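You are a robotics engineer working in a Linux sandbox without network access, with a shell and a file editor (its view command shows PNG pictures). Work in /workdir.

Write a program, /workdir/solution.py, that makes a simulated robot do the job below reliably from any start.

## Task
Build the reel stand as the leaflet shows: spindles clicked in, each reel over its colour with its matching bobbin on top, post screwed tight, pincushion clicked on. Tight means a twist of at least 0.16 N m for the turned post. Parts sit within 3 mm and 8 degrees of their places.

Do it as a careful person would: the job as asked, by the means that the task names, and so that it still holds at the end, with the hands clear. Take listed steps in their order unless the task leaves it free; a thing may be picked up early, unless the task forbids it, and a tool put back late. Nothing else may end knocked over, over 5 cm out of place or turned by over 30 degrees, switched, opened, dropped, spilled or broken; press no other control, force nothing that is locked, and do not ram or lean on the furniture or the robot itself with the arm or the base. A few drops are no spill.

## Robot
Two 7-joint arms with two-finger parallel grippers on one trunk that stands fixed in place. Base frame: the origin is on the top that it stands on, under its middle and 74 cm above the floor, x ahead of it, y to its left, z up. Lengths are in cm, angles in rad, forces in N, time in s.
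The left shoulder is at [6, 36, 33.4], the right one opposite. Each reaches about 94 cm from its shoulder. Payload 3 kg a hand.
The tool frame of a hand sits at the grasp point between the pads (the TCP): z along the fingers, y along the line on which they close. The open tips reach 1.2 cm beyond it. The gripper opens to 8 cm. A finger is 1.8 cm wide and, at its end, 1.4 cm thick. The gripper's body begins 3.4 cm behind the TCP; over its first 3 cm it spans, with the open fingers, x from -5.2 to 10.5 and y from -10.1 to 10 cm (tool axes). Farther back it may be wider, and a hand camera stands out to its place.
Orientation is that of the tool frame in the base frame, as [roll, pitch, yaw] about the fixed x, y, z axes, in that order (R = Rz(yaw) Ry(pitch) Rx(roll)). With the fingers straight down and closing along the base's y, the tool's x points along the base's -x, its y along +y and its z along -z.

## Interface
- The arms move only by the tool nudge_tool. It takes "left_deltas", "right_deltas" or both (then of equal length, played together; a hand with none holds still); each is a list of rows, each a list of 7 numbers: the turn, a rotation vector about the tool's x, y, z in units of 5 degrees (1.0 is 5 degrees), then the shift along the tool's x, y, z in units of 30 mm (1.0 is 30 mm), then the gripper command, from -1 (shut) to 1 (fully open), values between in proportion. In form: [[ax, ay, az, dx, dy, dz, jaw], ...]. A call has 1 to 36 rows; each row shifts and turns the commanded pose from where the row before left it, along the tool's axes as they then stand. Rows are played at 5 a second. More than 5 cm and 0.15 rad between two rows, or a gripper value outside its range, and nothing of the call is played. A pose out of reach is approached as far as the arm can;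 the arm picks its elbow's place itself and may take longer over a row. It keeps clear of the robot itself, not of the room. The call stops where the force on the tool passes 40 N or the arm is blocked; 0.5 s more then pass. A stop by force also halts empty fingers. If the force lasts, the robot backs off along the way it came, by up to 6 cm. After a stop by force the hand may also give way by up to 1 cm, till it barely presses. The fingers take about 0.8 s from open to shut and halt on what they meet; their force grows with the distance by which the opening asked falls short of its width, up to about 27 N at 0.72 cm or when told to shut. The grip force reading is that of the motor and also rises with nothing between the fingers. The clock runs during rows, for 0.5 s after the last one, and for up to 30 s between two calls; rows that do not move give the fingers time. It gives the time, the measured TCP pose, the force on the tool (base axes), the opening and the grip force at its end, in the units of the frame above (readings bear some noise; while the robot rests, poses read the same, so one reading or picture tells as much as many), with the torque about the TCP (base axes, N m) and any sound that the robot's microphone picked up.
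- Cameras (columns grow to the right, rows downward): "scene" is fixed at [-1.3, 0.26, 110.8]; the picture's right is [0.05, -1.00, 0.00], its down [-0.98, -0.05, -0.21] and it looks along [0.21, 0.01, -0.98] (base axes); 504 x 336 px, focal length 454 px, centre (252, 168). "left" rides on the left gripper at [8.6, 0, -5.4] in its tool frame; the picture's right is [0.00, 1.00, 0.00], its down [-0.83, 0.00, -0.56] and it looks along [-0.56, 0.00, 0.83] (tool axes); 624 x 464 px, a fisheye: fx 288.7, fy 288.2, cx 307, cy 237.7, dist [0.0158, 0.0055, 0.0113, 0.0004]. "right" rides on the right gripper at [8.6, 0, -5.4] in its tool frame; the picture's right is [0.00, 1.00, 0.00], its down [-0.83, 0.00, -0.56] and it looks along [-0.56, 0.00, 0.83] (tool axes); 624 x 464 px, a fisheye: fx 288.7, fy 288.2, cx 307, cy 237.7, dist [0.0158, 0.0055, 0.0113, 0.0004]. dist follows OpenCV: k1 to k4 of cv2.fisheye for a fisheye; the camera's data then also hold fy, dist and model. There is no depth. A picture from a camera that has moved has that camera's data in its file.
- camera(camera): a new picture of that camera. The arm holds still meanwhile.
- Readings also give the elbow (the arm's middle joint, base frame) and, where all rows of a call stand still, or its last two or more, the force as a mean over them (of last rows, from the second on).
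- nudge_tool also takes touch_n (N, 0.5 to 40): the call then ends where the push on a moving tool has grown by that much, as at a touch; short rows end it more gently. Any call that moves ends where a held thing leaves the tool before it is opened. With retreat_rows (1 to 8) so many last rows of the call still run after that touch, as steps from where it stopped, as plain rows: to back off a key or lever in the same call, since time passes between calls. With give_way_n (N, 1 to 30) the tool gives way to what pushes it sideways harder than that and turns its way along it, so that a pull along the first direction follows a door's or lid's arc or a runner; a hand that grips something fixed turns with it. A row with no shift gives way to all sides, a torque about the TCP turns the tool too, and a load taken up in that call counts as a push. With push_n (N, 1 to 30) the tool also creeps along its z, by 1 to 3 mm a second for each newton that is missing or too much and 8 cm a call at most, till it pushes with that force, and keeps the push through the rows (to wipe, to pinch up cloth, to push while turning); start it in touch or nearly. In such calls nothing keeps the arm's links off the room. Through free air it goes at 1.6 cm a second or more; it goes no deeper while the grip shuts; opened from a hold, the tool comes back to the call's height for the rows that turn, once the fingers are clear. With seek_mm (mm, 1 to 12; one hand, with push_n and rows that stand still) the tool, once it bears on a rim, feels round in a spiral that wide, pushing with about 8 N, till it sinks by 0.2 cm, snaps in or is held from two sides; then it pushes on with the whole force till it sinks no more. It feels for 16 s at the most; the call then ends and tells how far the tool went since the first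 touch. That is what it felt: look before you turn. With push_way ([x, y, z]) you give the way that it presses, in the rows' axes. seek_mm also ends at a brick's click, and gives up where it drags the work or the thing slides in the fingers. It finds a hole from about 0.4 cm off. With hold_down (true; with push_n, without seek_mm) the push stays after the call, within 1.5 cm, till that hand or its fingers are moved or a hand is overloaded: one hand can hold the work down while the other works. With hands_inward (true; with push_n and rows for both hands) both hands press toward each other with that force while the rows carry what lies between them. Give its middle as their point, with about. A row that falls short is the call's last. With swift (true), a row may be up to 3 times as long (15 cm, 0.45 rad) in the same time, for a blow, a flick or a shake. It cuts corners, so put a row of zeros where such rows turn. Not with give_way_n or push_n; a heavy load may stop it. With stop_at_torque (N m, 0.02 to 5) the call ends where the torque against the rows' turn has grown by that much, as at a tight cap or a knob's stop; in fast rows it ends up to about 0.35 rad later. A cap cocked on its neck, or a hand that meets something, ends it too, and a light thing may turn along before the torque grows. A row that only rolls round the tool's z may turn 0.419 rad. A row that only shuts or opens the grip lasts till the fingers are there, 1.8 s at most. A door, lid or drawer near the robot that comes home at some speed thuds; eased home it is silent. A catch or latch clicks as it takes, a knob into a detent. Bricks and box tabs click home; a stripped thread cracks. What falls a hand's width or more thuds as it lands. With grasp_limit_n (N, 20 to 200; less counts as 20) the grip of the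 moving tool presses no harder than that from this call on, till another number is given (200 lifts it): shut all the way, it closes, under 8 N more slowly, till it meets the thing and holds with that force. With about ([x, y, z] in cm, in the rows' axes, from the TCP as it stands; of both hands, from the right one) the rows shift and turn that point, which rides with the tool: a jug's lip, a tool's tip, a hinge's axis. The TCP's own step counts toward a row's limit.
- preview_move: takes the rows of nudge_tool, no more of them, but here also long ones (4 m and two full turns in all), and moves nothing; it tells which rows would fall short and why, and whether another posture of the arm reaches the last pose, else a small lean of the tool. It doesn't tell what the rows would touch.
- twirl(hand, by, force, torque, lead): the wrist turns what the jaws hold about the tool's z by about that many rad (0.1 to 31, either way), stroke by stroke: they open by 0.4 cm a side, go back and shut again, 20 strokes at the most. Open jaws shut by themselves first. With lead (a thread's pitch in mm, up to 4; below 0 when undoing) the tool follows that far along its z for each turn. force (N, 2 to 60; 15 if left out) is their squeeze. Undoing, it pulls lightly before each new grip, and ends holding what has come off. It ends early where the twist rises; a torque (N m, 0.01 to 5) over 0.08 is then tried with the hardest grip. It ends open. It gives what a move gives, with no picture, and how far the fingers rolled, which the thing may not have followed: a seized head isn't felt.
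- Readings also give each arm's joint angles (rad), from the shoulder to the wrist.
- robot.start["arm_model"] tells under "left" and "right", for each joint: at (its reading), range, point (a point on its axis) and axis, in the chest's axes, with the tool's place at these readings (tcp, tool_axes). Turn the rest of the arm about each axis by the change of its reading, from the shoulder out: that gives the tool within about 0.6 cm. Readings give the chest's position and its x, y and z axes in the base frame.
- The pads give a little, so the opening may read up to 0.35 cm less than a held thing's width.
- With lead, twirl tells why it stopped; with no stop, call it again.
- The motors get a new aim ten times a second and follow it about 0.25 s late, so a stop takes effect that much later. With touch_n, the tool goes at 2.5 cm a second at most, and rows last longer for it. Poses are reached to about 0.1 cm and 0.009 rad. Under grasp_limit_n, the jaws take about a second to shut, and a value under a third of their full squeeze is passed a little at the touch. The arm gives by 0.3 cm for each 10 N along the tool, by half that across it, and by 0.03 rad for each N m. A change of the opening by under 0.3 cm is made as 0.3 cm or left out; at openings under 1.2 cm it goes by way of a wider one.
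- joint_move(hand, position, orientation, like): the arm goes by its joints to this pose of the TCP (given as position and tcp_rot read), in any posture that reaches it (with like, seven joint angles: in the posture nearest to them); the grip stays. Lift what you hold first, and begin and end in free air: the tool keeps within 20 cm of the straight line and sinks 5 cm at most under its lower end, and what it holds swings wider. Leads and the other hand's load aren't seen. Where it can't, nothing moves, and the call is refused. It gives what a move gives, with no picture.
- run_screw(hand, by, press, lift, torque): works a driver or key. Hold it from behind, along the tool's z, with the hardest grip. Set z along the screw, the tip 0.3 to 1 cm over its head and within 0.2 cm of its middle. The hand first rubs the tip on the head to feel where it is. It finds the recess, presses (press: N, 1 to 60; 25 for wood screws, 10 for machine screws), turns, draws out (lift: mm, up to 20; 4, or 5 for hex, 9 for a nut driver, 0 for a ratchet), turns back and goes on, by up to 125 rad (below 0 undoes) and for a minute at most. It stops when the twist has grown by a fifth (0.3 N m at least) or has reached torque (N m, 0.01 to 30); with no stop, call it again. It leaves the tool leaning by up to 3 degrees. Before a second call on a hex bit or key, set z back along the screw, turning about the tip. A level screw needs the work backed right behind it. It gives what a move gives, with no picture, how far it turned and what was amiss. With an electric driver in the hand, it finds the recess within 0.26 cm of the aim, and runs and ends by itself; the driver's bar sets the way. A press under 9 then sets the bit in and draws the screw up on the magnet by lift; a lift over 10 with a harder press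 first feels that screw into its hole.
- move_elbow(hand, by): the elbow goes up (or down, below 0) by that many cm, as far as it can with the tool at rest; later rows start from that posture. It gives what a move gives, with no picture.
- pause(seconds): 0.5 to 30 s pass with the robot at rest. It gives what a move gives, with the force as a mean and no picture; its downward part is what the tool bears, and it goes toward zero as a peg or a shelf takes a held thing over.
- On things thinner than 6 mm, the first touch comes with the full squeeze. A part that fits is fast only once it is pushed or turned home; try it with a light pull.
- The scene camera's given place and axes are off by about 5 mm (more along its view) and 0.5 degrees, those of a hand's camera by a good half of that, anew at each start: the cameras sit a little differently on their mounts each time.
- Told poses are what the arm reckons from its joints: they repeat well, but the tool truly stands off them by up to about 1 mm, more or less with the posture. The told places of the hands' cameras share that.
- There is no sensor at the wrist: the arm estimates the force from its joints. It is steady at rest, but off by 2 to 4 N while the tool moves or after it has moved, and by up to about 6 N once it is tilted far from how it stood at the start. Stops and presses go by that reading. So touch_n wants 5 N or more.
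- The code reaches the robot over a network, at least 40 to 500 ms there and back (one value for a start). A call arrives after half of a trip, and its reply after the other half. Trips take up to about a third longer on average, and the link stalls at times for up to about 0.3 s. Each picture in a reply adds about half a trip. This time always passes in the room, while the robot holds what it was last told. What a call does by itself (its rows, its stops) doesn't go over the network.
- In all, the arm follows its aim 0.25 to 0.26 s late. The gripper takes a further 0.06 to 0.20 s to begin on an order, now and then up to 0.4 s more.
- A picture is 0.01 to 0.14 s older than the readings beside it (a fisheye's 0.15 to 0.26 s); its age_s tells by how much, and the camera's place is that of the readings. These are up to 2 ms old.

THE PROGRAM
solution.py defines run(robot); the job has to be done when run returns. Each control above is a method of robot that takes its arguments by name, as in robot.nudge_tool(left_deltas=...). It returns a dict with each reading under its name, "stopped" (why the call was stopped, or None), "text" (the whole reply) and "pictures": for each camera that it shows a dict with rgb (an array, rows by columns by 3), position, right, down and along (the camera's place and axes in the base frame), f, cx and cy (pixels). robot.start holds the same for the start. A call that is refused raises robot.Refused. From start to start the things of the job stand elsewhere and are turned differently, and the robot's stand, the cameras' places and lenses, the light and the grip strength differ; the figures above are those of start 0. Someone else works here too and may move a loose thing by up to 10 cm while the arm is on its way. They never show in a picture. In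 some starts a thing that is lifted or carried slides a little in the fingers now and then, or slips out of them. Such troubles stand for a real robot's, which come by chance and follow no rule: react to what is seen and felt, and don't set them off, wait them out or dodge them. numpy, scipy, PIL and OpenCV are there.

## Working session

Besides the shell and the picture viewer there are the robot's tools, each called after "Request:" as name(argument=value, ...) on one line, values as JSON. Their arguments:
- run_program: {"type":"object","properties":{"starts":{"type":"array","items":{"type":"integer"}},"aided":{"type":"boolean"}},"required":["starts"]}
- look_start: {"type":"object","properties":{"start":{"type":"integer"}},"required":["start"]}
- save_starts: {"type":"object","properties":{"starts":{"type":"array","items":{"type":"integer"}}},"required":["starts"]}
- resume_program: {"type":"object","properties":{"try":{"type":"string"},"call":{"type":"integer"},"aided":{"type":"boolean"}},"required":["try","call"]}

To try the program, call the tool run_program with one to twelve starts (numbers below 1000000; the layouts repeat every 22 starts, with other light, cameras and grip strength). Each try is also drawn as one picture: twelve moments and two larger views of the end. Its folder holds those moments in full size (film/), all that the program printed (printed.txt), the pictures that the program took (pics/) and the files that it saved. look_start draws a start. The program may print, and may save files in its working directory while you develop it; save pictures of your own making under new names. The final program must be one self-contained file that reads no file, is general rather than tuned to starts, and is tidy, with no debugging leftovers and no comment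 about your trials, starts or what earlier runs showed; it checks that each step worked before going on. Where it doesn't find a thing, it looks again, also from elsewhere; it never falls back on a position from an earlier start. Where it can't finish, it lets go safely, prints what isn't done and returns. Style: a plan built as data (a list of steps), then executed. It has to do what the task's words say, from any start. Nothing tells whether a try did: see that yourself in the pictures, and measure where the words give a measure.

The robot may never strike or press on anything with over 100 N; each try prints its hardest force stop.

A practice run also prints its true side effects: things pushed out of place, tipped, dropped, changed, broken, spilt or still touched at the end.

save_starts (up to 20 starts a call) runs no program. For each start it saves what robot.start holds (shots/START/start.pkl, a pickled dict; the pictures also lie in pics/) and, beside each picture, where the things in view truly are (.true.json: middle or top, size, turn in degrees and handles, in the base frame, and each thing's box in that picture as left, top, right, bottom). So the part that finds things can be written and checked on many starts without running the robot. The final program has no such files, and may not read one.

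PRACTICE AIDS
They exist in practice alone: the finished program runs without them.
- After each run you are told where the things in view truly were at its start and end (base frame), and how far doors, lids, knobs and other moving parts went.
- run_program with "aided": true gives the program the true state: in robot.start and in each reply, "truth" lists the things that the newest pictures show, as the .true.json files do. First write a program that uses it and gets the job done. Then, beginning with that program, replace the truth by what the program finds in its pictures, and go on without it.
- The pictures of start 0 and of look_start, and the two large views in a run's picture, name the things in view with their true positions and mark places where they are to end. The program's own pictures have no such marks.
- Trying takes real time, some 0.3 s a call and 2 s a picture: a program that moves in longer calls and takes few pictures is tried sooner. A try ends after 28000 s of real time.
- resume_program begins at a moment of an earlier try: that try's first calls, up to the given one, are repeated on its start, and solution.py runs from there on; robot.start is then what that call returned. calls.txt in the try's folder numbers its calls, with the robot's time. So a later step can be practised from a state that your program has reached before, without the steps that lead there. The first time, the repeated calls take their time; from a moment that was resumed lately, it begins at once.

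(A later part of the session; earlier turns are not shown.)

```bash
cd /workdir && cat dev/src/10_head.py dev/src/20_shapes.py dev/src/30_view.py
```

```text
"""Builds the reel stand with two arms, guided by the hands' cameras.

Lengths are in cm, angles in rad and forces in N, in the robot's base frame unless said otherwise.
"""
import itertools
from dataclasses import dataclass, field, replace
from functools import cached_property

import cv2
import numpy as np
from scipy.spatial import cKDTree
from scipy.spatial.transform import Rotation

UP = np.array([0.0, 0.0, 1.0])


class Trouble(Exception):
    """A step did not go as it should."""


def unit(v):
    v = np.asarray(v, float)
    return v / (np.linalg.norm(v, axis=-1, keepdims=True) + 1e-12)


def turn(vector):
    """The rotation matrix of a rotation vector."""
    return cv2.Rodrigues(np.asarray(vector, float))[0]


def circle(count):
    """Unit vectors evenly spread round the z axis."""
    angles = (np.arange(count) + 0.5) * 2 * np.pi / count
    return np.c_[np.cos(angles), np.sin(angles), np.zeros(count)]


@dataclass(frozen=True, eq=False)
class Pose:
    at: np.ndarray
    axes: np.ndarray = field(default_factory=lambda: np.eye(3))

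    def outer(self, points):
        """Points of this frame, given in the frame round it."""
        return np.asarray(points, float) @ self.axes.T + self.at

    def inner(self, points):
        return (np.asarray(points, float) - self.at) @ self.axes

    def __mul__(self, other):
        return Pose(self.outer(other.at), self.axes @ other.axes)

    def inverse(self):
        return Pose(-self.at @ self.axes, self.axes.T)

    def moved(self, shift, spin=(0, 0, 0)):
        return Pose(self.at + shift, turn(spin) @ self.axes)

    @property
    def axis(self):
        return self.axes[:, 2]


def standing(x, y, z=0.0, yaw=0.0):
    return Pose(np.array([x, y, z], float), turn(yaw * UP))


# ---------------------------------------------------------------- shapes

def crosses_box(start, ends, low, high):
    """Which of the sight lines from start to ends pass through a box."""
    run = ends - start
    run = np.where(np.abs(run) < 1e-9, 1e-9, run)
    first, second = (low - start) / run, (high - start) / run
    enter, leave = np.minimum(first, second).max(-1), np.maximum(first, second).min(-1)
    return (enter < leave) & (enter < 1) & (leave > 0)


def rim(radius, centre):
    """Points and tangents of a level circle."""
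    out = circle(int(np.clip(24 * radius, 12, 40)))
    return centre + radius * out, np.cross(UP, out)


def joined(pairs):
    return tuple(np.vstack(part) for part in zip(*pairs))


class Lathe:
    """A part that is round about its z axis.

    The profile lists (radius, height) from the foot up. Rims are the circles that show as edges,
    `paint` numbers the profile's coloured stretches, and `grip` is the TCP's height on the part.
    """

    def __init__(self, name, profile, rims, paint=(), grip=0.0):
        self.name, self.grip = name, grip
        self.profile = np.array(profile, float)
        self.radius, self.height = self.profile.max(axis=0)
        self.width = 2 * self.radius_at(min(grip, self.height - 0.5))
        self.rims = joined(rim(radius, height * UP) for radius, height in rims)
        patches = []
        for k, (start, end) in enumerate(zip(self.profile, self.profile[1:])):
            length = np.linalg.norm(end - start)
            count = int(np.ceil(length / 0.3))
            normal = unit([end[1] - start[1], start[0] - end[0]])
            patches += [(*(start + (end - start) * (i + 0.5) / count), *normal, length / count, k in paint)
                        for i in range(count)]
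        self.bands = np.array(patches)
        slants = np.arctan2(-np.diff(self.profile[:, 0]), np.diff(self.profile[:, 1]))
        bends = [(*corner, np.cos(slant), np.sin(slant))
                 for corner, below, above in zip(self.profile[1:], slants, slants[1:]) if above - below < 0.7
                 for slant in np.arange(below + 0.04, above, 0.08)]
        self.flanks = np.array([*self.bands[self.bands[:, 2] > 0.15, :4], *bends])
        out = circle(12)
        self.cloud = np.vstack([r * out + z * UP for r, z in self.bands[:, :2]])
        self.normals = np.vstack([across * out + up * UP for across, up in self.bands[:, 2:4]])
        self.areas = np.repeat(self.bands[:, 0] * self.bands[:, 4], len(out))
        self.painted = np.repeat(self.bands[:, 5] > 0, len(out))

    def radius_at(self, heights):
        return np.interp(heights, self.profile[:, 1] + 1e-6 * np.arange(len(self.profile)), self.profile[:, 0])

    def hides(self, eye, points, skip=0.25):
        towards = unit(eye - points)
        nearest = np.maximum(((0.5 * self.height * UP - points) * towards).sum(-1), 0)
        half = np.hypot(self.radius, self.height / 2)
        runs = np.maximum(nearest[:, None] - half, skip) + np.arange(0, 2 * half, 0.2)
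        along = points[:, None] + runs[..., None] * towards[:, None]
        return (np.hypot(along[..., 0], along[..., 1]) < self.radius_at(along[..., 2]) - 0.03).any(axis=1)

    def outline(self, eye):
        """The rims and the silhouette that can be seen from the eye, as points and tangents."""
        radius, height, across, up = self.flanks.T
        cosine = (across * radius - up * (eye[2] - height)) / (across * np.hypot(eye[0], eye[1]) + 1e-9)
        pairs = [self.rims]
        for side in (-1, 1):
            angle = np.arctan2(eye[1], eye[0]) + side * np.arccos(np.clip(cosine, -1, 1))
            out = np.c_[np.cos(angle), np.sin(angle), 0 * angle]
            points = radius[:, None] * out + height[:, None] * UP
            tangents = unit(np.cross(across[:, None] * out + up[:, None] * UP, eye - points))
            pairs.append((points[np.abs(cosine) < 1], tangents[np.abs(cosine) < 1]))
        points, tangents = joined(pairs)
        seen = ~self.hides(eye, points)
        return points[seen], tangents[seen]


class Blocks:
    """A thing made of boxes, each given by two corners; their top edges and the marks show as edges."""

    def __init__(self, name, boxes, marks=()):
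        self.name = name
        self.boxes = [(np.array(low, float), np.array(high, float)) for low, high in boxes]
        self.radius = max(np.abs(np.array(box)[:, :2]).max() for box in self.boxes)
        self.height = max(high[2] for _, high in self.boxes)
        edges, cloud = list(marks), []
        for low, high in self.boxes:
            corners = np.array([[low[0], low[1]], [high[0], low[1]], [high[0], high[1]], [low[0], high[1]]])
            corners = np.c_[corners, np.full(4, high[2])]
            for start, end in zip(corners, np.roll(corners, 1, axis=0)):
                points = np.linspace(start, end, int(np.linalg.norm(end - start) / 0.6) + 2)[1:-1]
                edges.append((points, np.tile(unit(end - start), (len(points), 1))))
            spans = [np.linspace(a, b, int((b - a) / 0.8) + 2) for a, b in zip(low, high)]
            grid = np.stack(np.meshgrid(*spans), -1).reshape(-1, 3)
            cloud.append(grid[(np.isclose(grid, low) | np.isclose(grid, high)).any(axis=1)])
        self.edges, self.cloud = joined(edges), np.vstack(cloud)

    def hides(self, eye, points):
        return np.any([crosses_box(eye, points, low + 0.03, high - 0.03) for low, high in self.boxes], axis=0)

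    def outline(self, eye):
        seen = ~self.hides(eye, self.edges[0])
        return self.edges[0][seen], self.edges[1][seen]


# The places on the base and the rack are given in their own frames.
SOCKETS = {"red": (-10.25, 3.0, 4.8), "yellow": (-4.25, 3.0, 4.8), "green": (1.75, 3.0, 4.8),
           "blue": (-10.25, -3.0, 2.4), "purple": (-4.25, -3.0, 2.4), "pink": (1.75, -3.0, 2.4)}
STUD = (9.5, 0.0, 2.4)
RACK_SLOTS = [(x, y, 0.6) for x in (-2.1, 2.1) for y in (4.2, 0.0, -4.2)]
TENON, COLLAR_TOP, SHOULDER = 1.4, 2.6, 6.0

BASE = Blocks("base", [((-13.7, -5.95, 0), (13.7, 5.95, 2.4)), ((-13.7, 0, 2.4), (5.2, 5.95, 4.8))],
              [rim(2.2, np.array(socket)) for socket in SOCKETS.values()])
RACK = Blocks("rack", [((-3.8, -6.0, 0), (3.8, 6.0, 2.0))])
LEAFLET = Blocks("leaflet", [((0, -20.9, -0.3), (30, 20.9, 0))])
LEAFLET_LEAN = 1.05
SPINDLE = Lathe("spindle", [(0, 0), (0.3, 0), (0.38, 0.3), (0.38, 1.4), (0.7, 1.4), (0.7, 2.6), (0.3, 2.6), (0.3, 9.1),
                            (0.17, 9.6), (0, 9.6)], rims=[(0.7, 1.4), (0.7, 2.6), (0.17, 9.6)], grip=8.6)
REEL = Lathe("reel", [(0, 0), (1.55, 0), (1.55, 0.4), (1.45, 0.4), (1.45, 4.1), (1.55, 4.1), (1.55, 4.5),
                      (1.15, 4.5), (0.4, 4.5), (0, 4.5)],
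             rims=[(1.55, 0), (1.55, 4.1), (1.55, 4.5), (1.15, 4.5), (0.36, 4.5)], paint=[3, 7], grip=4.2)
BOBBIN = Lathe("bobbin", [(0, 0), (1.04, 0), (1.04, 1.2), (0.35, 1.2), (0, 1.2)],
               rims=[(1.04, 0), (1.04, 1.2), (0.35, 1.2)], paint=[1, 2], grip=1.4)
POST = Lathe("post", [(0, 0), (1.52, 0), (1.52, 0.6), (1.2, 1.05), (1.22, 1.6), (1.4, 2.4), (1.4, 4.8), (1.22, 6.0),
                      (0.6, 6.0), (0.6, 6.75), (0.48, 7.0), (0, 7.0)],
             rims=[(1.52, 0), (1.22, 6.0), (0.48, 7.0)], grip=4.6)
CUSHION = Lathe("pincushion", [(0, 0), (1.64, 0), (2.23, 1.18), (2.54, 1.67), (2.62, 2.3), (2.54, 2.83), (2.18, 3.58),
                               (1.21, 4.2), (0.65, 4.43), (0, 4.48)],
                rims=[(1.64, 0), (2.23, 1.18)], paint=range(2, 9), grip=2.3)


@dataclass(eq=False)
class Thing:
    """A thing on the table; `on` is the base or rack that it sits on, and `known` whether its pose can be trusted."""
    shape: object
    colour: str = ""
    pose: Pose = standing(0, 0)
    on: object = None
    known: bool = False

    @property
    def name(self):
        return f"{self.colour} {self.shape.name}".strip()

    @property
    def middle(self):
        return self.pose.outer(0.5 * self.shape.height * UP)

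    @property
    def top(self):
        return self.pose.outer(self.shape.cloud)[:, 2].max()

    def hides(self, eye, points):
        return self.shape.hides(self.pose.inner(eye), self.pose.inner(points))


# The hand as boxes in the tool's frame: body, camera, its bracket, the box opposite, and the wrist.
HAND_BOXES = [(np.array(low), np.array(high)) for low, high in (
    ((-2.0, -10.3, -10.5), (2.0, 10.3, -3.35)), ((7.2, -1.7, -8.6), (11.1, 1.7, -5.0)),
    ((2.0, -1.7, -10.0), (7.2, 1.7, -7.0)), ((-5.5, -4.0, -8.5), (-2.0, 4.0, -4.6)),
    ((-3.2, -10.5, -12.5), (3.2, 10.5, -5.5)), ((-6.0, -6.0, -30.0), (6.0, 8.0, -10.5)))]


def corners(boxes):
    return np.array([corner for box in boxes for corner in itertools.product(*zip(*box))])


HAND_OUTLINE = np.vstack([np.linspace(start, end, 7) for box in HAND_BOXES[:5]
                          for start, end in itertools.combinations(corners([box]), 2)])


def finger_boxes(opening):
    """The two fingers as boxes in the tool's frame, each from the tip up."""
    boxes = []
    for inner, outer, top, bottom in ((0.0, 1.45, -0.6, 1.2), (0.75, 2.2, -1.5, -0.6), (1.5, 2.7, -3.4, -1.5)):
        near, far = opening / 2 + inner, opening / 2 + outer
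        boxes.append((np.array([-0.95, near, top]), np.array([0.95, far, bottom])))
        boxes.append((np.array([-0.95, -far, top]), np.array([0.95, -near, bottom])))
    return boxes


# ---------------------------------------------------------------- pictures

TABLE_RGB = np.array([195.0, 170.0, 120.0])
# Each colour's windows: hue (middle and half range, in degrees), saturation (least, most), least brightness.
COLOURS = {"red": [(0, 14, 0.52, 1.1, 0.15)], "yellow": [(54, 9, 0.48, 1.1, 0.3), (48, 9, 0.7, 1.1, 0.3)],
           "green": [(118, 40, 0.25, 1.1, 0.12)], "blue": [(220, 22, 0.25, 1.1, 0.1)],
           "purple": [(288, 33, 0.24, 1.1, 0.1)], "pink": [(352, 25, 0.11, 0.54, 0.4)],
           "white": [(0, 200, -1.0, 0.27, 0.6)]}


def table_grid(step, xs=(2, 60), ys=(-46, 46)):
    """Points spread evenly over the table's top."""
    x, y = np.meshgrid(np.arange(*xs, step), np.arange(*ys, step), indexing="ij")
    return np.c_[x.ravel(), y.ravel(), np.zeros(x.size)]


class View:
    """One picture of a hand's fisheye camera, with the place that it was taken from."""

    def __init__(self, picture, tool, opening):
        self.told = Pose(np.array(picture["position"], float),
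                         np.array([picture["right"], picture["down"], picture["along"]], float).T)
        self.eye = self.told
        self.focal = np.array([picture["f"], picture.get("fy", picture["f"])])
        self.centre = np.array([picture["cx"], picture["cy"]])
        self.lens = np.r_[np.asarray(picture["dist"])[::-1], 1.0]
        self.tool, self.opening = tool, opening
        self.rgb = cv2.GaussianBlur(picture["rgb"].astype(np.float32), (0, 0), 0.7)
        self.balance()
        self.hsv = cv2.cvtColor(self.rgb / 255, cv2.COLOR_RGB2HSV)
        self.masks = {}

    def balance(self):
        """Takes out the camera's brightness and colour cast, going by the table's top."""
        top = table_grid(1.0, (6, 46), (-36, 36))
        top = top[self.shows(top)]
        top = top[np.argsort(np.linalg.norm(top - self.eye.at, axis=1))[:1600]]
        colours = self.sample(self.project(top)) + 1
        tint = (colours[:, 1] - colours[:, 2]) / colours[:, 1]
        wooden = (tint > 0.1) & (tint < 0.45) & (colours[:, 0] < 1.3 * colours[:, 1])
        if wooden.sum() > 50:
            self.rgb *= (TABLE_RGB / np.median(colours[wooden], axis=0)).astype(np.float32)

    def mask(self, colour):
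        """How much each pixel is of that colour, from 0 to 1."""
        if colour not in self.masks:
            h, s, v = cv2.split(self.hsv)
            inside = [np.minimum.reduce([(half - np.abs((h - hue + 180) % 360 - 180)) / 6,
                                         (s - least) / 0.1, (most - s) / 0.1, (v - dark) / 0.1])
                      for hue, half, least, most, dark in COLOURS[colour]]
            self.masks[colour] = np.clip(0.5 + np.max(inside, axis=0), 0, 1)
        return self.masks[colour]

    @cached_property
    def grain(self):
        """The products xx, xy and yy of the picture's slopes, which tell how strong its edges are and how they run."""
        dx, dy = (cv2.Sobel(self.rgb, cv2.CV_32F, *order, scale=0.25) for order in ((1, 0), (0, 1)))
        return cv2.GaussianBlur(np.dstack([(dx * dx).sum(-1), (dx * dy).sum(-1), (dy * dy).sum(-1)]), (0, 0), 0.8)

    def correct(self, mount):
        """Allows for how the camera truly sits: a shift and a turn in its own axes."""
        self.eye = self.told * Pose(mount[:3], turn(mount[3:]))

    def project(self, points):
        q = self.eye.inner(points)
        across = np.hypot(q[..., 0], q[..., 1]) + 1e-9
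        angle = np.arctan2(across, q[..., 2])
        bent = angle * np.polyval(self.lens, angle ** 2)
        return q[..., :2] * (bent / across)[..., None] * self.focal + self.centre

    def rays(self, pixels):
        flat = (np.asarray(pixels, float) - self.centre) / self.focal
        angles = np.linspace(0, 1.7, 800)
        angle = np.interp(np.linalg.norm(flat, axis=-1), angles * np.polyval(self.lens, angles ** 2), angles)
        return np.concatenate([unit(flat) * np.sin(angle)[..., None], np.cos(angle)[..., None]], -1) @ self.eye.axes.T

    def sample(self, pixels, image=None):
        image = self.rgb if image is None else image
        flat = np.asarray(pixels, np.float32).reshape(-1, 2)
        padded = np.r_[flat, np.zeros((-len(flat) % 256 + 256, 2), np.float32)].reshape(-1, 256, 2)
        values = cv2.remap(image, padded, None, cv2.INTER_LINEAR).reshape(-1, *image.shape[2:])
        return values[:len(flat)].reshape(np.shape(pixels)[:-1] + image.shape[2:])

    def shows(self, points):
        """Which points lie in the picture, with no part of the own hand in front of them."""
        pixels = self.project(points)
        height, width = self.rgb.shape[:2]
        inside = np.all((pixels > 4) & (pixels < [width - 5, height - 5]), axis=-1)
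        inside &= np.linalg.norm(pixels - self.centre, axis=-1) < 0.49 * width
        eye, ends = self.tool.inner(self.eye.at), self.tool.inner(points)
        for low, high in HAND_BOXES[:1] + finger_boxes(self.opening):
            inside &= ~crosses_box(eye, ends, low - 0.1, high + 0.1)
        return inside

    def edges(self, points, tangents, reach):
        """Looks up to `reach` pixels across a model's edges for the picture's.

        Gives the pixels found, the directions looked along, and the edges' strengths.
        """
        pixels = self.project(points)
        along = unit(self.project(points + 0.01 * tangents) - pixels)
        normals = np.c_[along[:, 1], -along[:, 0]]
        steps = np.arange(-reach - 1, reach + 1.01, 0.5)
        lines = pixels[:, None] + steps[:, None] * normals[:, None]
        strips = sum(self.sample(lines + k * along[:, None]) for k in (-1, 0, 1)) / 3
        slope = np.linalg.norm(strips[:, 2:] - strips[:, :-2], axis=-1)
        inner, before, after = slope[:, 1:-1], slope[:, :-2], slope[:, 2:]
        peaks = np.where((inner >= before) & (inner >= after), inner, 0)
        best = np.arange(len(pixels)), np.argmax(peaks * np.exp(-(steps[2:-2] / (1.3 * reach)) ** 2), axis=1)
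        bend = np.maximum(2 * inner[best] - before[best] - after[best], 1e-6)
        offsets = steps[2:-2][best[1]] + np.clip(0.25 * (after[best] - before[best]) / bend, -0.25, 0.25)
        return pixels + offsets[:, None] * normals, normals, peaks[best]


def least_squares(misses, start, weights, slack, rounds=5, tolerance=0.6):
    """Gauss-Newton steps that let outliers go; `slack` is how far each unknown is expected from zero."""
    x = np.array(start, float)
    pull = np.diag(1 / np.asarray(slack, float) ** 2)
    for _ in range(rounds):
        miss = misses(x)
        slopes = np.array([misses(x + step) - miss for step in 1e-4 * np.eye(len(x))]).T / 1e-4
        spread = max(tolerance, 1.5 * np.median(np.abs(miss)))
        trust = weights / (1 + (miss / spread) ** 2) ** 2
        x -= np.linalg.solve(slopes.T * trust @ slopes + pull, slopes.T * trust @ miss + pull @ x)
    return x
```

```bash
cd /workdir && cat dev/src/40_find.py dev/src/50_arm.py
```

```text
# ---------------------------------------------------------------- finding things

def open_to_view(view, points, others):
    """Which points neither the hand nor any of the other things hides."""
    seen = view.shows(points)
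    if not seen.any():
        return seen
    centre = points.mean(axis=0)
    size = np.linalg.norm(points - centre, axis=1).max()
    line = view.eye.at - centre
    for other in others:
        nearest = centre + line * np.clip((other.middle - centre) @ line / (line @ line), 0, 1)
        if np.linalg.norm(other.middle - nearest) < size + 1.2 * other.shape.radius + other.shape.height / 2:
            seen[seen] = ~other.hides(view.eye.at, points[seen])
    return seen


def match_outlines(views, things, others, reach):
    """Pairs the things' visible edges with the pictures' edges, view by view."""
    matches = []
    for view in views:
        for thing in things:
            points, tangents = thing.shape.outline(thing.pose.inner(view.eye.at))
            points, tangents = thing.pose.outer(points), tangents @ thing.pose.axes.T
            seen = open_to_view(view, points, [other for other in [*things, *others] if other is not thing])
            if seen.sum() >= 3:
                matches.append((view, points[seen], *view.edges(points[seen], tangents[seen], reach)))
    return matches


def edge_misses(matches, motion):
    return np.concatenate([((view.project(motion.outer(points)) - found) * normals).sum(axis=1)
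                           for view, points, found, normals, _ in matches])


def edge_weights(matches):
    return np.concatenate([np.clip((match[4] - 1.0) / 7, 0, 1) for match in matches])


FLAT = (3, 3, 1e-4, 1e-4, 1e-4, 0.3)
LEVEL = (3, 3, 3, 1e-4, 1e-4, 0.3)
UPRIGHT = (3, 3, 1e-4, 1e-4, 1e-4, 1e-4)


def fit(views, things, others=(), slack=UPRIGHT, reaches=(6, 3, 2), frame=None):
    """Moves the things together till their edges lie on the pictures'; gives the share that do.

    `slack` is how far they may shift along and turn about the axes of `frame`.
    """
    frame = frame or Pose(things[0].middle)
    x = np.zeros(6)

    def motion(values):
        return frame * Pose(values[:3], turn(values[3:])) * frame.inverse()

    for reach in reaches:
        matches = match_outlines(views, things, others, reach)
        if sum(len(match[1]) for match in matches) < 10:
            return 0.0
        undo = motion(x).inverse()
        x = least_squares(lambda values: edge_misses(matches, motion(values) * undo), x, edge_weights(matches), slack)
        change = motion(x) * undo
        for thing in things:
            thing.pose = change * thing.pose
    return float(np.mean((np.abs(edge_misses(matches, change)) < 1.0) * edge_weights(matches)))


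def calibrate(views, base):
    """Works out how a camera sits on its hand, from views of the base from several sides."""
    x = np.zeros(12)

    def apply(values):
        for view in views:
            view.correct(values[:6])
        return base.pose * Pose(values[6:9], turn(values[9:])) * base.pose.inverse()

    for reach in (10, 6, 3, 2):
        placed = apply(x)
        matches = match_outlines(views, [replace(base, pose=placed * base.pose)], [], reach)
        x = least_squares(lambda values: edge_misses(matches, apply(values) * placed.inverse()), x,
                          edge_weights(matches), [1] * 3 + [0.03] * 3 + [3, 3, 0.003, 0.001, 0.001, 0.3])
    misses = edge_misses(matches, apply(x) * placed.inverse())
    return x[:6], float(np.median(np.abs(misses)))


def seen_colour(views, points, colour, others=()):
    """How much the points are of that colour, over the views that show them."""
    total, count = np.zeros(len(points)), np.zeros(len(points))
    for view in views:
        seen = open_to_view(view, points, others)
        total += seen * view.sample(view.project(points), view.mask(colour))
        count += seen
    return total / np.maximum(count, 1), count


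def best_layout(score, xs, ys, yaws, steps):
    """The standing pose that scores highest, where score(places, yaw) rates many places at once."""
    places = table_grid(steps, xs, ys)
    scores = np.array([score(places, yaw) for yaw in yaws])
    k, i = np.unravel_index(np.argmax(scores), scores.shape)
    return standing(*places[i], yaws[k]), scores[k, i]


class Chart:
    """Values on a grid over the table, to be read at any place."""

    def __init__(self, measure, step, xs=(2, 60), ys=(-46, 46), blur=0.0):
        self.step, self.corner = step, np.array([xs[0], ys[0]])
        self.values = measure(table_grid(step, xs, ys)).reshape(len(np.arange(*xs, step)), -1).astype(np.float32)
        if blur:
            self.values = cv2.GaussianBlur(self.values, (0, 0), blur / step)

    def __call__(self, points):
        cells = np.clip(np.rint((points[..., :2] - self.corner) / self.step), 0, np.array(self.values.shape) - 1)
        return self.values[cells[..., 0].astype(int), cells[..., 1].astype(int)]


def find_base(views):
    """Finds the base by its six coloured discs."""
    charts = {colour: Chart(lambda grid: seen_colour(views, grid + socket[2] * UP, colour)[0], 0.3, blur=1.2)
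              for colour, socket in SOCKETS.items()}

    def score(places, yaw):
        return np.mean([np.sqrt(charts[colour](places + turn(yaw * UP) @ socket))
                        for colour, socket in SOCKETS.items()], axis=0)

    pose, rating = best_layout(score, (8, 52), (-25, 25), np.arange(-np.pi, np.pi, 0.04), 0.4)
    base = Thing(BASE, pose=pose)
    fit(views, [base], slack=FLAT, reaches=(8, 4, 2))
    return base.pose, rating


def find_leaflet(views, others):
    """Finds the leaflet as the white board whose foot and sides border on the table."""
    white = Chart(lambda grid: seen_colour(views, grid, "white", others)[0], 0.5, xs=(20, 80), blur=0.4)
    half = LEAFLET.boxes[0][1][1]
    across = np.linspace(1 - half, half - 1, 25)
    inside = [(0.7, y, 0) for y in across]
    outside = [(-0.7, y, 0) for y in across] + [(0.5, side * (half + gap), 0) for side in (-1, 1) for gap in (1, 2, 3)]

    def score(places, yaw):
        return sum(sign * white(places[:, None] + np.array(probes) @ turn(yaw * UP).T).mean(axis=1)
                   for sign, probes in ((1, inside), (-1, outside)))

    pose, rating = best_layout(score, (30, 70), (-25, 25), np.arange(-0.8, 0.8, 0.025), 0.5)
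    leaflet = Thing(LEAFLET, pose=pose * Pose(np.zeros(3), turn([0, -LEAFLET_LEAN, 0])))
    fit(views, [leaflet], others, FLAT, (8, 4), frame=Pose(pose.at))
    return leaflet.pose, np.sqrt(max(rating, 0))


def paint_score(views, shape, colour, feet, axes, others):
    """How well the part's colour fills, and keeps within, its outline for each place of its foot."""
    total, count = np.zeros(len(feet)), np.zeros(len(feet))
    middle = 0.5 * shape.height * axes[:, 2]
    cloud, normals = shape.cloud[::5] @ axes.T, shape.normals[::5] @ axes.T
    areas, painted = shape.areas[::5], shape.painted[::5]
    for view in views:
        seen = open_to_view(view, feet + middle, others)
        if not seen.any():
            continue
        mask, towards = view.mask(colour), unit(view.eye.at - feet[seen] - middle)
        facing = np.maximum(towards @ normals.T, 0) * areas
        filled = view.sample(view.project(feet[seen, None] + cloud), mask)
        inside = (facing * filled * np.where(painted, 1, -0.5)).sum(axis=1) / (facing @ painted + 1e-6)
        first = unit(np.cross(towards, [0.6, 0.8, 0.0]))
        outward = circle(12)[:, :2] @ np.stack([first, np.cross(towards, first)], axis=1)
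        around = feet[seen, None] + cloud[np.argmax(outward @ cloud.T, axis=2)] + 0.4 * outward
        outside = view.sample(view.project(around), mask).mean(axis=1)
        weight = np.linalg.norm(view.eye.at - feet[seen], axis=1) ** -2
        total[seen] += weight * (inside - 1.5 * outside)
        count[seen] += weight
    return total / (count + 1e-4)


def edge_score(views, shape, feet, axes, others):
    """How well the part's outline lies on the pictures' edges for each place of its foot."""
    total, count = np.zeros(len(feet)), np.zeros(len(feet))
    cells = np.unique(feet // 5, axis=0, return_inverse=True)[1].ravel()
    for view in views:
        seen = open_to_view(view, feet + 0.6 * shape.height * axes[:, 2], others)
        for cell in np.unique(cells[seen]):
            near = seen & (cells == cell)
            pose = Pose(feet[near].mean(axis=0), axes)
            points, tangents = (part[::2] @ axes.T for part in shape.outline(pose.inner(view.eye.at)))
            u, v = unit(view.project(pose.at + points + 0.01 * tangents) - view.project(pose.at + points)).T
            xx, xy, yy = np.moveaxis(view.sample(view.project(feet[near, None] + points), view.grain), -1, 0)
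            along = xx * u * u + 2 * xy * u * v + yy * v * v
            sharp = np.sqrt(np.abs(xx + yy - along)) - 2 * np.sqrt(np.abs(along))
            total[near] += np.clip(sharp / 7, 0, 1).mean(axis=1)
            count[near] += 1
    return 1.5 * total / (count + 0.3)


def clear_of(points, things, margin):
    """Which points lie farther than the margin from all the things, seen from above."""
    clear = np.ones(len(points), bool)
    for thing in things:
        cloud = thing.pose.outer(thing.shape.cloud)[:, :2].astype(np.float32)
        corners = cv2.convexHull(cloud)[:, 0]
        outward = unit((np.roll(corners, -1, axis=0) - corners) @ [[0, -1], [1, 0]])
        near = np.flatnonzero(np.all((points[:, :2] > cloud.min(0) - margin) & (points[:, :2] < cloud.max(0) + margin), 1))
        clear[near] &= ((points[near, None, :2] - corners) * outward).sum(-1).max(axis=1) > margin
    return clear


def rate(views, part, feet, axes, others):
    """How well the part, turned to these axes, fits the pictures with its foot at each of these places."""
    if not part.colour:
        return edge_score(views, part.shape, feet, axes, others)
    return paint_score(views, part.shape, part.colour, feet, axes, others)


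def best_fit(views, part, guesses, others, refine, tries=4):
    """The best of the part's guessed poses once they are fitted to the edges, and how sure it is, from 0 to 1.

    Each guess is a pair of axes and many places of the foot; refine(thing) fits a thing and gives the quality.
    """
    peaks = []
    for axes, feet in guesses:
        ratings = rate(views, part, feet, axes, others) if len(feet) else np.zeros(0)
        for _ in range(tries):
            if ratings.max(initial=0) > 0.15:
                best = np.argmax(ratings)
                peaks.append((ratings[best], replace(part, pose=Pose(feet[best], axes))))
                ratings[np.linalg.norm(feet - feet[best], axis=1) < 0.8] = 0
    peaks = sorted(peaks, key=lambda peak: -peak[0])[:tries]
    fitted = [((min(rating, 0.8) + refine(thing)) / 2, thing.pose) for rating, thing in peaks]
    return max(fitted, key=lambda pair: pair[0], default=(0.0, part.pose))[::-1]


def find_part(views, part, others, within=None):
    """Finds a part that stands on the table, anywhere or within that distance of where it was."""
    feet = table_grid(0.25) if within is None else table_grid(0.2, *(part.pose.at[:2, None] + [-within, within]))
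    if part.colour:
        marks = feet + 0.7 * part.shape.height * UP
        feet = feet[np.max([view.sample(view.project(marks), view.mask(part.colour)) for view in views], axis=0) > 0.4]
    feet = feet[clear_of(feet, others, 0.7 * part.shape.radius)]
    return best_fit(views, part, [(np.eye(3), feet)], others, lambda thing: fit(views, [thing], others))


def find_rack(views, slots, others):
    """Finds the rack by the spindles that stand in the given slots."""
    def measure(grid):
        return edge_score(views, SPINDLE, grid + slots[0][2] * UP, np.eye(3), others) * clear_of(grid, others, 1.5)

    chart = Chart(measure, 0.2, (10, 64), (-48, 12), blur=0.15)

    def score(places, yaw):
        return chart(places[:, None] + np.array(slots) @ turn(yaw * UP).T).mean(axis=1)

    pose, _ = best_layout(score, (14, 60), (-44, 8), np.arange(-np.pi, np.pi, 0.05), 0.2)
    group = [Thing(RACK, pose=pose)] + [Thing(SPINDLE, pose=pose * Pose(np.array(slot))) for slot in slots]
    quality = fit(views, group, others, FLAT, (3, 2))
    return group[0].pose, quality


# ---------------------------------------------------------------- arms

def hand_pose(at, yaw=0.0, tilt=0.0):
    """Fingers down and the camera facing along yaw; a tilt above zero swings the fingers forward."""
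    return Pose(np.array(at, float), turn(yaw * UP) @ turn([0, -tilt, 0]) @ np.diag([-1.0, 1.0, -1.0]))


def yaw_of(pose):
    return np.arctan2(-pose.axes[0, 1], pose.axes[1, 1])


def wrapped(angle):
    return (angle + np.pi) % (2 * np.pi) - np.pi


def spin_between(first, second):
    """The rotation vector, in the first pose's axes, that turns it into the second."""
    return Rotation.from_matrix(first.axes.T @ second.axes).as_rotvec()


def at_height(pose, height):
    return Pose(np.array([*pose.at[:2], height]), pose.axes)


def steps_along(start, waypoints, step, swing=0.14):
    """Poses along straight lines through the waypoints."""
    poses = []
    for end in waypoints:
        spin, shift = spin_between(start, end), end.at - start.at
        count = int(np.ceil(max(np.linalg.norm(shift) / step, np.linalg.norm(spin) / swing, 1e-6)))
        poses += [Pose(start.at + shift * k / count, start.axes @ turn(spin * k / count)) for k in range(1, count + 1)]
        start = end
    return poses


class Arm:
    """One arm with its gripper and camera. Every move is reckoned from the pose last measured."""

    def __init__(self, robot, side):
        self.robot, self.side = robot, side
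        self.sign = 1 if side == "left" else -1
        self.foot = np.array([*robot.start["arm_model"][side]["point"][0][:2], 0.0])
        self.home = hand_pose([40, 52 * self.sign, 42])
        self.mount = np.zeros(6)
        self.load, self.hold, self.heard = None, None, ""
        self.read(robot.start)
        self.asked = self.opening

    def read(self, reply):
        self.reply = reply
        self.pose = Pose(np.array(reply[f"{self.side}_position"], float),
                         Rotation.from_euler("xyz", reply[f"{self.side}_tcp_rot"]).as_matrix())
        self.opening = reply[f"{self.side}_gripper_width"]
        self.force = np.array(reply[f"{self.side}_contact_force"], float)
        self.heard += str(reply.get("heard", ""))
        self.torque = np.array(reply[f"{self.side}_wrist_torque"], float)
        if self.load:
            self.load.pose = self.pose * self.hold

    def bearing(self, pose):
        return np.arctan2(*(pose.at - self.foot)[1::-1])

    def twist(self, pose):
        """How far the last joint stands from the middle of its range at that pose."""
        return wrapped(yaw_of(pose) - self.bearing(pose) + self.sign * np.pi / 4)

    def strain(self, hand):
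        """A guess at how hard a pose is: 0 is easy, and over 1 is too near the robot itself or out of reach."""
        outline, wrist, other = hand.outer(HAND_OUTLINE), hand.outer([0, 0, -23]), self.foot * [1, -1, 1]

        def apart(points, foot):
            return np.linalg.norm((points - foot)[..., :2], axis=-1).min()

        shares = (abs(self.twist(hand)) / 2.75, 10.2 / min(apart(outline, self.foot), apart(outline, other)),
                  3.5 / apart(outline, 0), 19 / apart(wrist, other), 27 / apart(wrist, self.foot), apart(wrist, self.foot) / 80)
        return (max(*shares, 0.7) - 0.7) / 0.3

    def sweep(self, start, end):
        """Waypoints from one pose to another that turn the wrist the way its range allows."""
        swing = self.twist(end) - self.twist(start) + wrapped(self.bearing(end) - self.bearing(start))
        rest = spin_between(start.moved(0, swing * UP), end)
        return [Pose(start.at + share * (end.at - start.at), turn(share * swing * UP) @ start.axes @ turn(share * rest))
                for share in np.linspace(0, 1, int(abs(swing)) + 2)[1:]]

    def rows(self, poses):
        jaw = float(np.clip(self.asked / 4 - 1, -1, 1))
        return [[*map(float, np.degrees(spin_between(last, pose)) / 5), *map(float, last.inner(pose.at) / 3), jaw]
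                for last, pose in zip([self.pose] + poses, poses)]

    def reaches(self, waypoints):
        for coarse in itertools.count(1):
            poses = steps_along(self.pose, waypoints, 4.0 * coarse, 0.14 * coarse)
            if len(poses) <= 36:
                return "fall short" not in self.robot.preview_move(**{f"{self.side}_deltas": self.rows(poses)})["text"]

    def move(self, *waypoints, step=4.0, swing=0.14, **options):
        """Goes through the waypoints; tells whether it got to the last one with nothing stopping it."""
        poses = steps_along(self.pose, waypoints, step, swing)
        rows = self.rows(poses)
        for first in range(0, len(rows), 36):
            self.read(self.robot.nudge_tool(**{f"{self.side}_deltas": rows[first:first + 36]}, **options))
            trace(self, poses[min(first + 35, len(poses) - 1)], options)
            if self.reply["stopped"]:
                break
        arrived = not self.reply["stopped"] and np.linalg.norm(self.pose.at - waypoints[-1].at) < 1.0
        if self.load:
            self.check_grip()
        return arrived

    def travel(self, *waypoints, **options):
        """A move through free air, which has to arrive."""
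        if not self.move(*waypoints, **options):
            raise Trouble(f"the {self.side} arm did not get where it was sent")

    def jaws(self, opening):
        self.asked = opening
        self.move(self.pose)

    def grip(self, part):
        """Shuts the fingers on the part, which centres it between them."""
        self.jaws(0.0)
        hold = self.pose.inverse() * part.pose
        middle = hold.outer([0, 0, part.shape.grip])
        self.load, self.hold = part, Pose(hold.at - middle * [0, 1, 0], hold.axes)
        part.on, part.known = None, True
        self.check_grip()

    def check_grip(self):
        if self.opening < 0.5 * self.load.shape.width:
            part, self.load = self.load, None
            part.known = False
            raise Trouble(f"the {part.name} is not in the fingers")

    def look(self):
        """A picture taken once the arm has come to rest."""
        self.read(self.robot.pause(seconds=0.5))
        if self.load:
            self.check_grip()
        view = View(self.robot.camera(camera=self.side)["pictures"][self.side], self.pose, self.opening)
        view.correct(self.mount)
        return view
```

```bash
cd /workdir && cat dev/src/60_bench.py
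```

```text
# ---------------------------------------------------------------- the table and what is on it

SKYLINE = 14.5
SURE = 0.52
# Rounds of places to look from, as the left hand's x, y, z and yaw; the right hand takes their mirror images.
LOOKOUTS = [[(26, 27, 26, 0.0), (26, 8, 26, 0.0)],
            [(36, 30, 27, -1.2), (32, -14, 27, -1.6)],
            [(38, 22, 29, -2.6), (24, -4, 22, -2.9)]]


def clearance(hand, opening, cloud):
    """How near the hand comes to any point of the cloud."""
    points = hand.inner(cloud[np.linalg.norm(cloud - hand.outer([0, 0, -12]), axis=1) < 22])
    gaps = [np.maximum(np.maximum(low - points, points - high), 0) for low, high in HAND_BOXES + finger_boxes(opening)]
    return float(np.sqrt(min((gap ** 2).sum(axis=1).min(initial=100.0) for gap in gaps)))


def headroom(hand, opening):
    """How far the hand's lowest corner is above the table."""
    return hand.outer(corners(HAND_BOXES + finger_boxes(opening)))[:, 2].min()


class Bench:
    """Knows where the things are, keeps that up to date, and moves the arms among them."""

    def __init__(self, robot):
        self.arms = [Arm(robot, "left"), Arm(robot, "right")]
        self.base, self.leaflet, self.rack = Thing(BASE), Thing(LEAFLET), Thing(RACK)
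        self.parts = [Thing(CUSHION, "red"), *(Thing(shape, colour) for shape in (REEL, BOBBIN) for colour in SOCKETS),
                      *(Thing(SPINDLE, pose=standing(*slot), on=self.rack) for slot in RACK_SLOTS), Thing(POST)]

    def things(self, *without):
        return [thing for thing in [self.base, self.leaflet, self.rack, *self.parts]
                if (thing.on or thing).known and thing not in without]

    def loose(self):
        """The parts that lie on the bare table."""
        return [part for part in self.parts if not part.on and all(arm.load is not part for arm in self.arms)]

    def cloud(self, *without):
        return np.vstack([thing.pose.outer(thing.shape.cloud) for thing in self.things(*without)] + [np.zeros((0, 3))])

    def group(self, thing):
        """A thing with the parts that sit on it."""
        return [thing] + [part for part in self.parts if part.on is thing]

    def put(self, thing, pose):
        """Notes where a thing is, together with what sits on it."""
        change = pose * thing.pose.inverse()
        for member in self.group(thing):
            member.pose = change * member.pose
        thing.known = True

    def route(self, arm, goal, beyond=()):
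        """Waypoints up and across to above the goal, if these, the goal and the poses beyond are within reach."""
        hanging = arm.pose.at[2] - arm.load.pose.outer(arm.load.shape.cloud)[:, 2].min() if arm.load else 1.2
        cloud = self.cloud(arm.load)
        for rise, via in itertools.product((0, 7), ([], [(30, 0)], [(38, 24 * arm.sign)])):
            height = SKYLINE + hanging + rise
            start, end = (at_height(pose, max(height, pose.at[2])) for pose in (arm.pose, goal))
            stops = [start] + [Pose(np.array([x, y, pose.at[2]]), pose.axes) for x, y in via for pose in (start, end)]
            path = [start] + [pose for pair in zip(stops, stops[1:] + [end]) for pose in arm.sweep(*pair)]
            if (min(clearance(pose, arm.asked, cloud) for pose in steps_along(start, path[1:], 4.0, 0.4)) > 1.0
                    and arm.reaches(path + [goal, *beyond])):
                return path
        return None

    def park(self, arm):
        if np.linalg.norm(arm.pose.at - arm.home.at) > 3:
            arm.travel(*(self.route(arm, arm.home) or [at_height(arm.pose, 38), arm.home]))

    def go(self, arm, goal, beyond=()):
        """Takes the hand to the goal, or above it if it is low, with the other arm out of the way; tells if it could."""
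        for other in self.arms:
            if other is not arm:
                self.park(other)
        path = self.route(arm, goal, beyond)
        return bool(path) and arm.move(*path)

    def survey(self, lookouts, arms):
        return [arm.look() for arm in arms for x, y, z, yaw in lookouts
                if self.go(arm, hand_pose([x, y * arm.sign, z], yaw * arm.sign, -0.25))]

    def find(self, thing, views, within=None):
        """Looks for a thing in these views and notes its pose; tells whether it was found."""
        others = self.things(*self.group(thing))
        if thing is self.base:
            pose, sureness = find_base(views)
        elif thing is self.leaflet:
            pose, sureness = find_leaflet(views, others)
        elif thing is self.rack:
            pose, sureness = find_rack(views, [thing.pose.inner(part.pose.at) for part in self.group(thing)[1:]], others)
        else:
            pose, sureness = find_part(views, thing, others, within)
        note('find', thing.name, len(views), within, pose.at.round(2), (pose.at - thing.pose.at).round(2), round(sureness, 2))
        if sureness > SURE:
            self.put(thing, pose)
        return sureness > SURE

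    def search(self, thing, views, arms=None):
        """Looks for a thing in these views, and adds new ones from more and more sides till it is found."""
        if views and self.find(thing, views):
            return
        for lookouts in LOOKOUTS[bool(views):]:
            new = self.survey(lookouts, arms or self.arms)
            views += new
            if new and (self.find(thing, views) or self.find(thing, new)):
                return
        raise Trouble(f"the {thing.name} is nowhere to be seen")

    def set_up(self):
        """Looks over the table with both hands, calibrates their cameras and finds every thing."""
        for arm in self.arms:
            arm.travel(at_height(arm.pose, 38), arm.home)
        views = []
        for arm in self.arms:
            own = []
            for thing in (self.base, self.leaflet):
                self.search(thing, own, [arm])
            middle = self.base.pose.outer(SOCKETS["yellow"] * np.array([1, 0, 0]))
            near = [arm.look() for yaw, z in ((0.9, 17), (0, 16), (-0.9, 17), (-1.8, 17), (-2.7, 20))
                    if self.go(arm, hand_pose(middle + z * UP, yaw * arm.sign))]
            arm.mount, miss = calibrate(own + near, self.base)
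            note('mount', arm.mount, miss, len(near))
            views += own
        for thing in [self.base, self.leaflet, *self.loose()[:-1], self.rack, self.parts[-1]]:
            self.search(thing, views)

    def confirm(self, thing, view):
        """Corrects a thing's pose from a close view; tells whether it is about where it was."""
        if thing in self.parts:
            return self.find(thing, [view], 2.0)
        group = self.group(thing)
        copies = [replace(member) for member in group]
        quality = fit([view], copies, self.things(*group), LEVEL if thing is self.base else FLAT)
        note('refit', thing.name, (copies[0].pose.at - thing.pose.at).round(2), round(quality, 2))
        if quality > SURE:
            self.put(thing, copies[0].pose)
        return quality > SURE

    def check(self, thing, view):
        """Makes sure that the thing which the hand is aimed at has stayed where it was."""
        before = thing.pose
        if not self.confirm(thing, view):
            thing.known = self.find(thing, [view], 12.0)
            raise Trouble(f"the {thing.name} is not where it was")
        if np.linalg.norm(thing.pose.at - before.at) > 1.0:
            raise Trouble(f"the {thing.name} has shifted")

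    def refresh(self, view, aim):
        """Follows up the loose parts near the hand that the view doesn't show where they were."""
        for part in self.loose():
            if part is not aim and np.linalg.norm((part.pose.at - view.tool.at)[:2]) < 20:
                if rate([view], part, part.pose.at[None], part.pose.axes, self.things(part))[0] < 0.3:
                    self.find(part, [view], 11.0)

    def approach(self, arm, hover, hand, aim, beyond=()):
        """Brings the hand down to `hover` on its way to `hand`, having looked from above; tells if it could."""
        if not self.go(arm, hover, [hand, *beyond]):
            return False
        view = arm.look()
        if aim:
            self.check(aim, view)
        self.refresh(view, aim)
        if min(clearance(pose, arm.asked, self.cloud(arm.load)) for pose in steps_along(arm.pose, [hover], 1.5)) < 0.15:
            raise Trouble("something has come into the hand's way")
        return arm.move(hover, touch_n=12)

    def free_spots(self, part):
        """Places on the table, well apart, with room round them for both a hand and the part; the best come first."""
        spots = table_grid(2.0, (14, 46), (-34, 35))
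        room = cKDTree(self.cloud(part)[:, :2]).query(spots[:, :2])[0]
        inner = np.min([np.linalg.norm(spots - arm.foot, axis=1) for arm in self.arms], axis=0)
        merit = np.minimum(room, 7.0) - 0.06 * np.linalg.norm(spots - part.pose.at * [1, 1, 0], axis=1)
        good = (room > part.shape.radius + 2.0) & (inner > 21) & (np.linalg.norm(spots, axis=1) > 18)
        chosen = []
        for spot in spots[good][np.argsort(-merit[good])]:
            if all(np.linalg.norm(spot - other) > 4 for other in chosen):
                chosen.append(spot)
        return chosen
```

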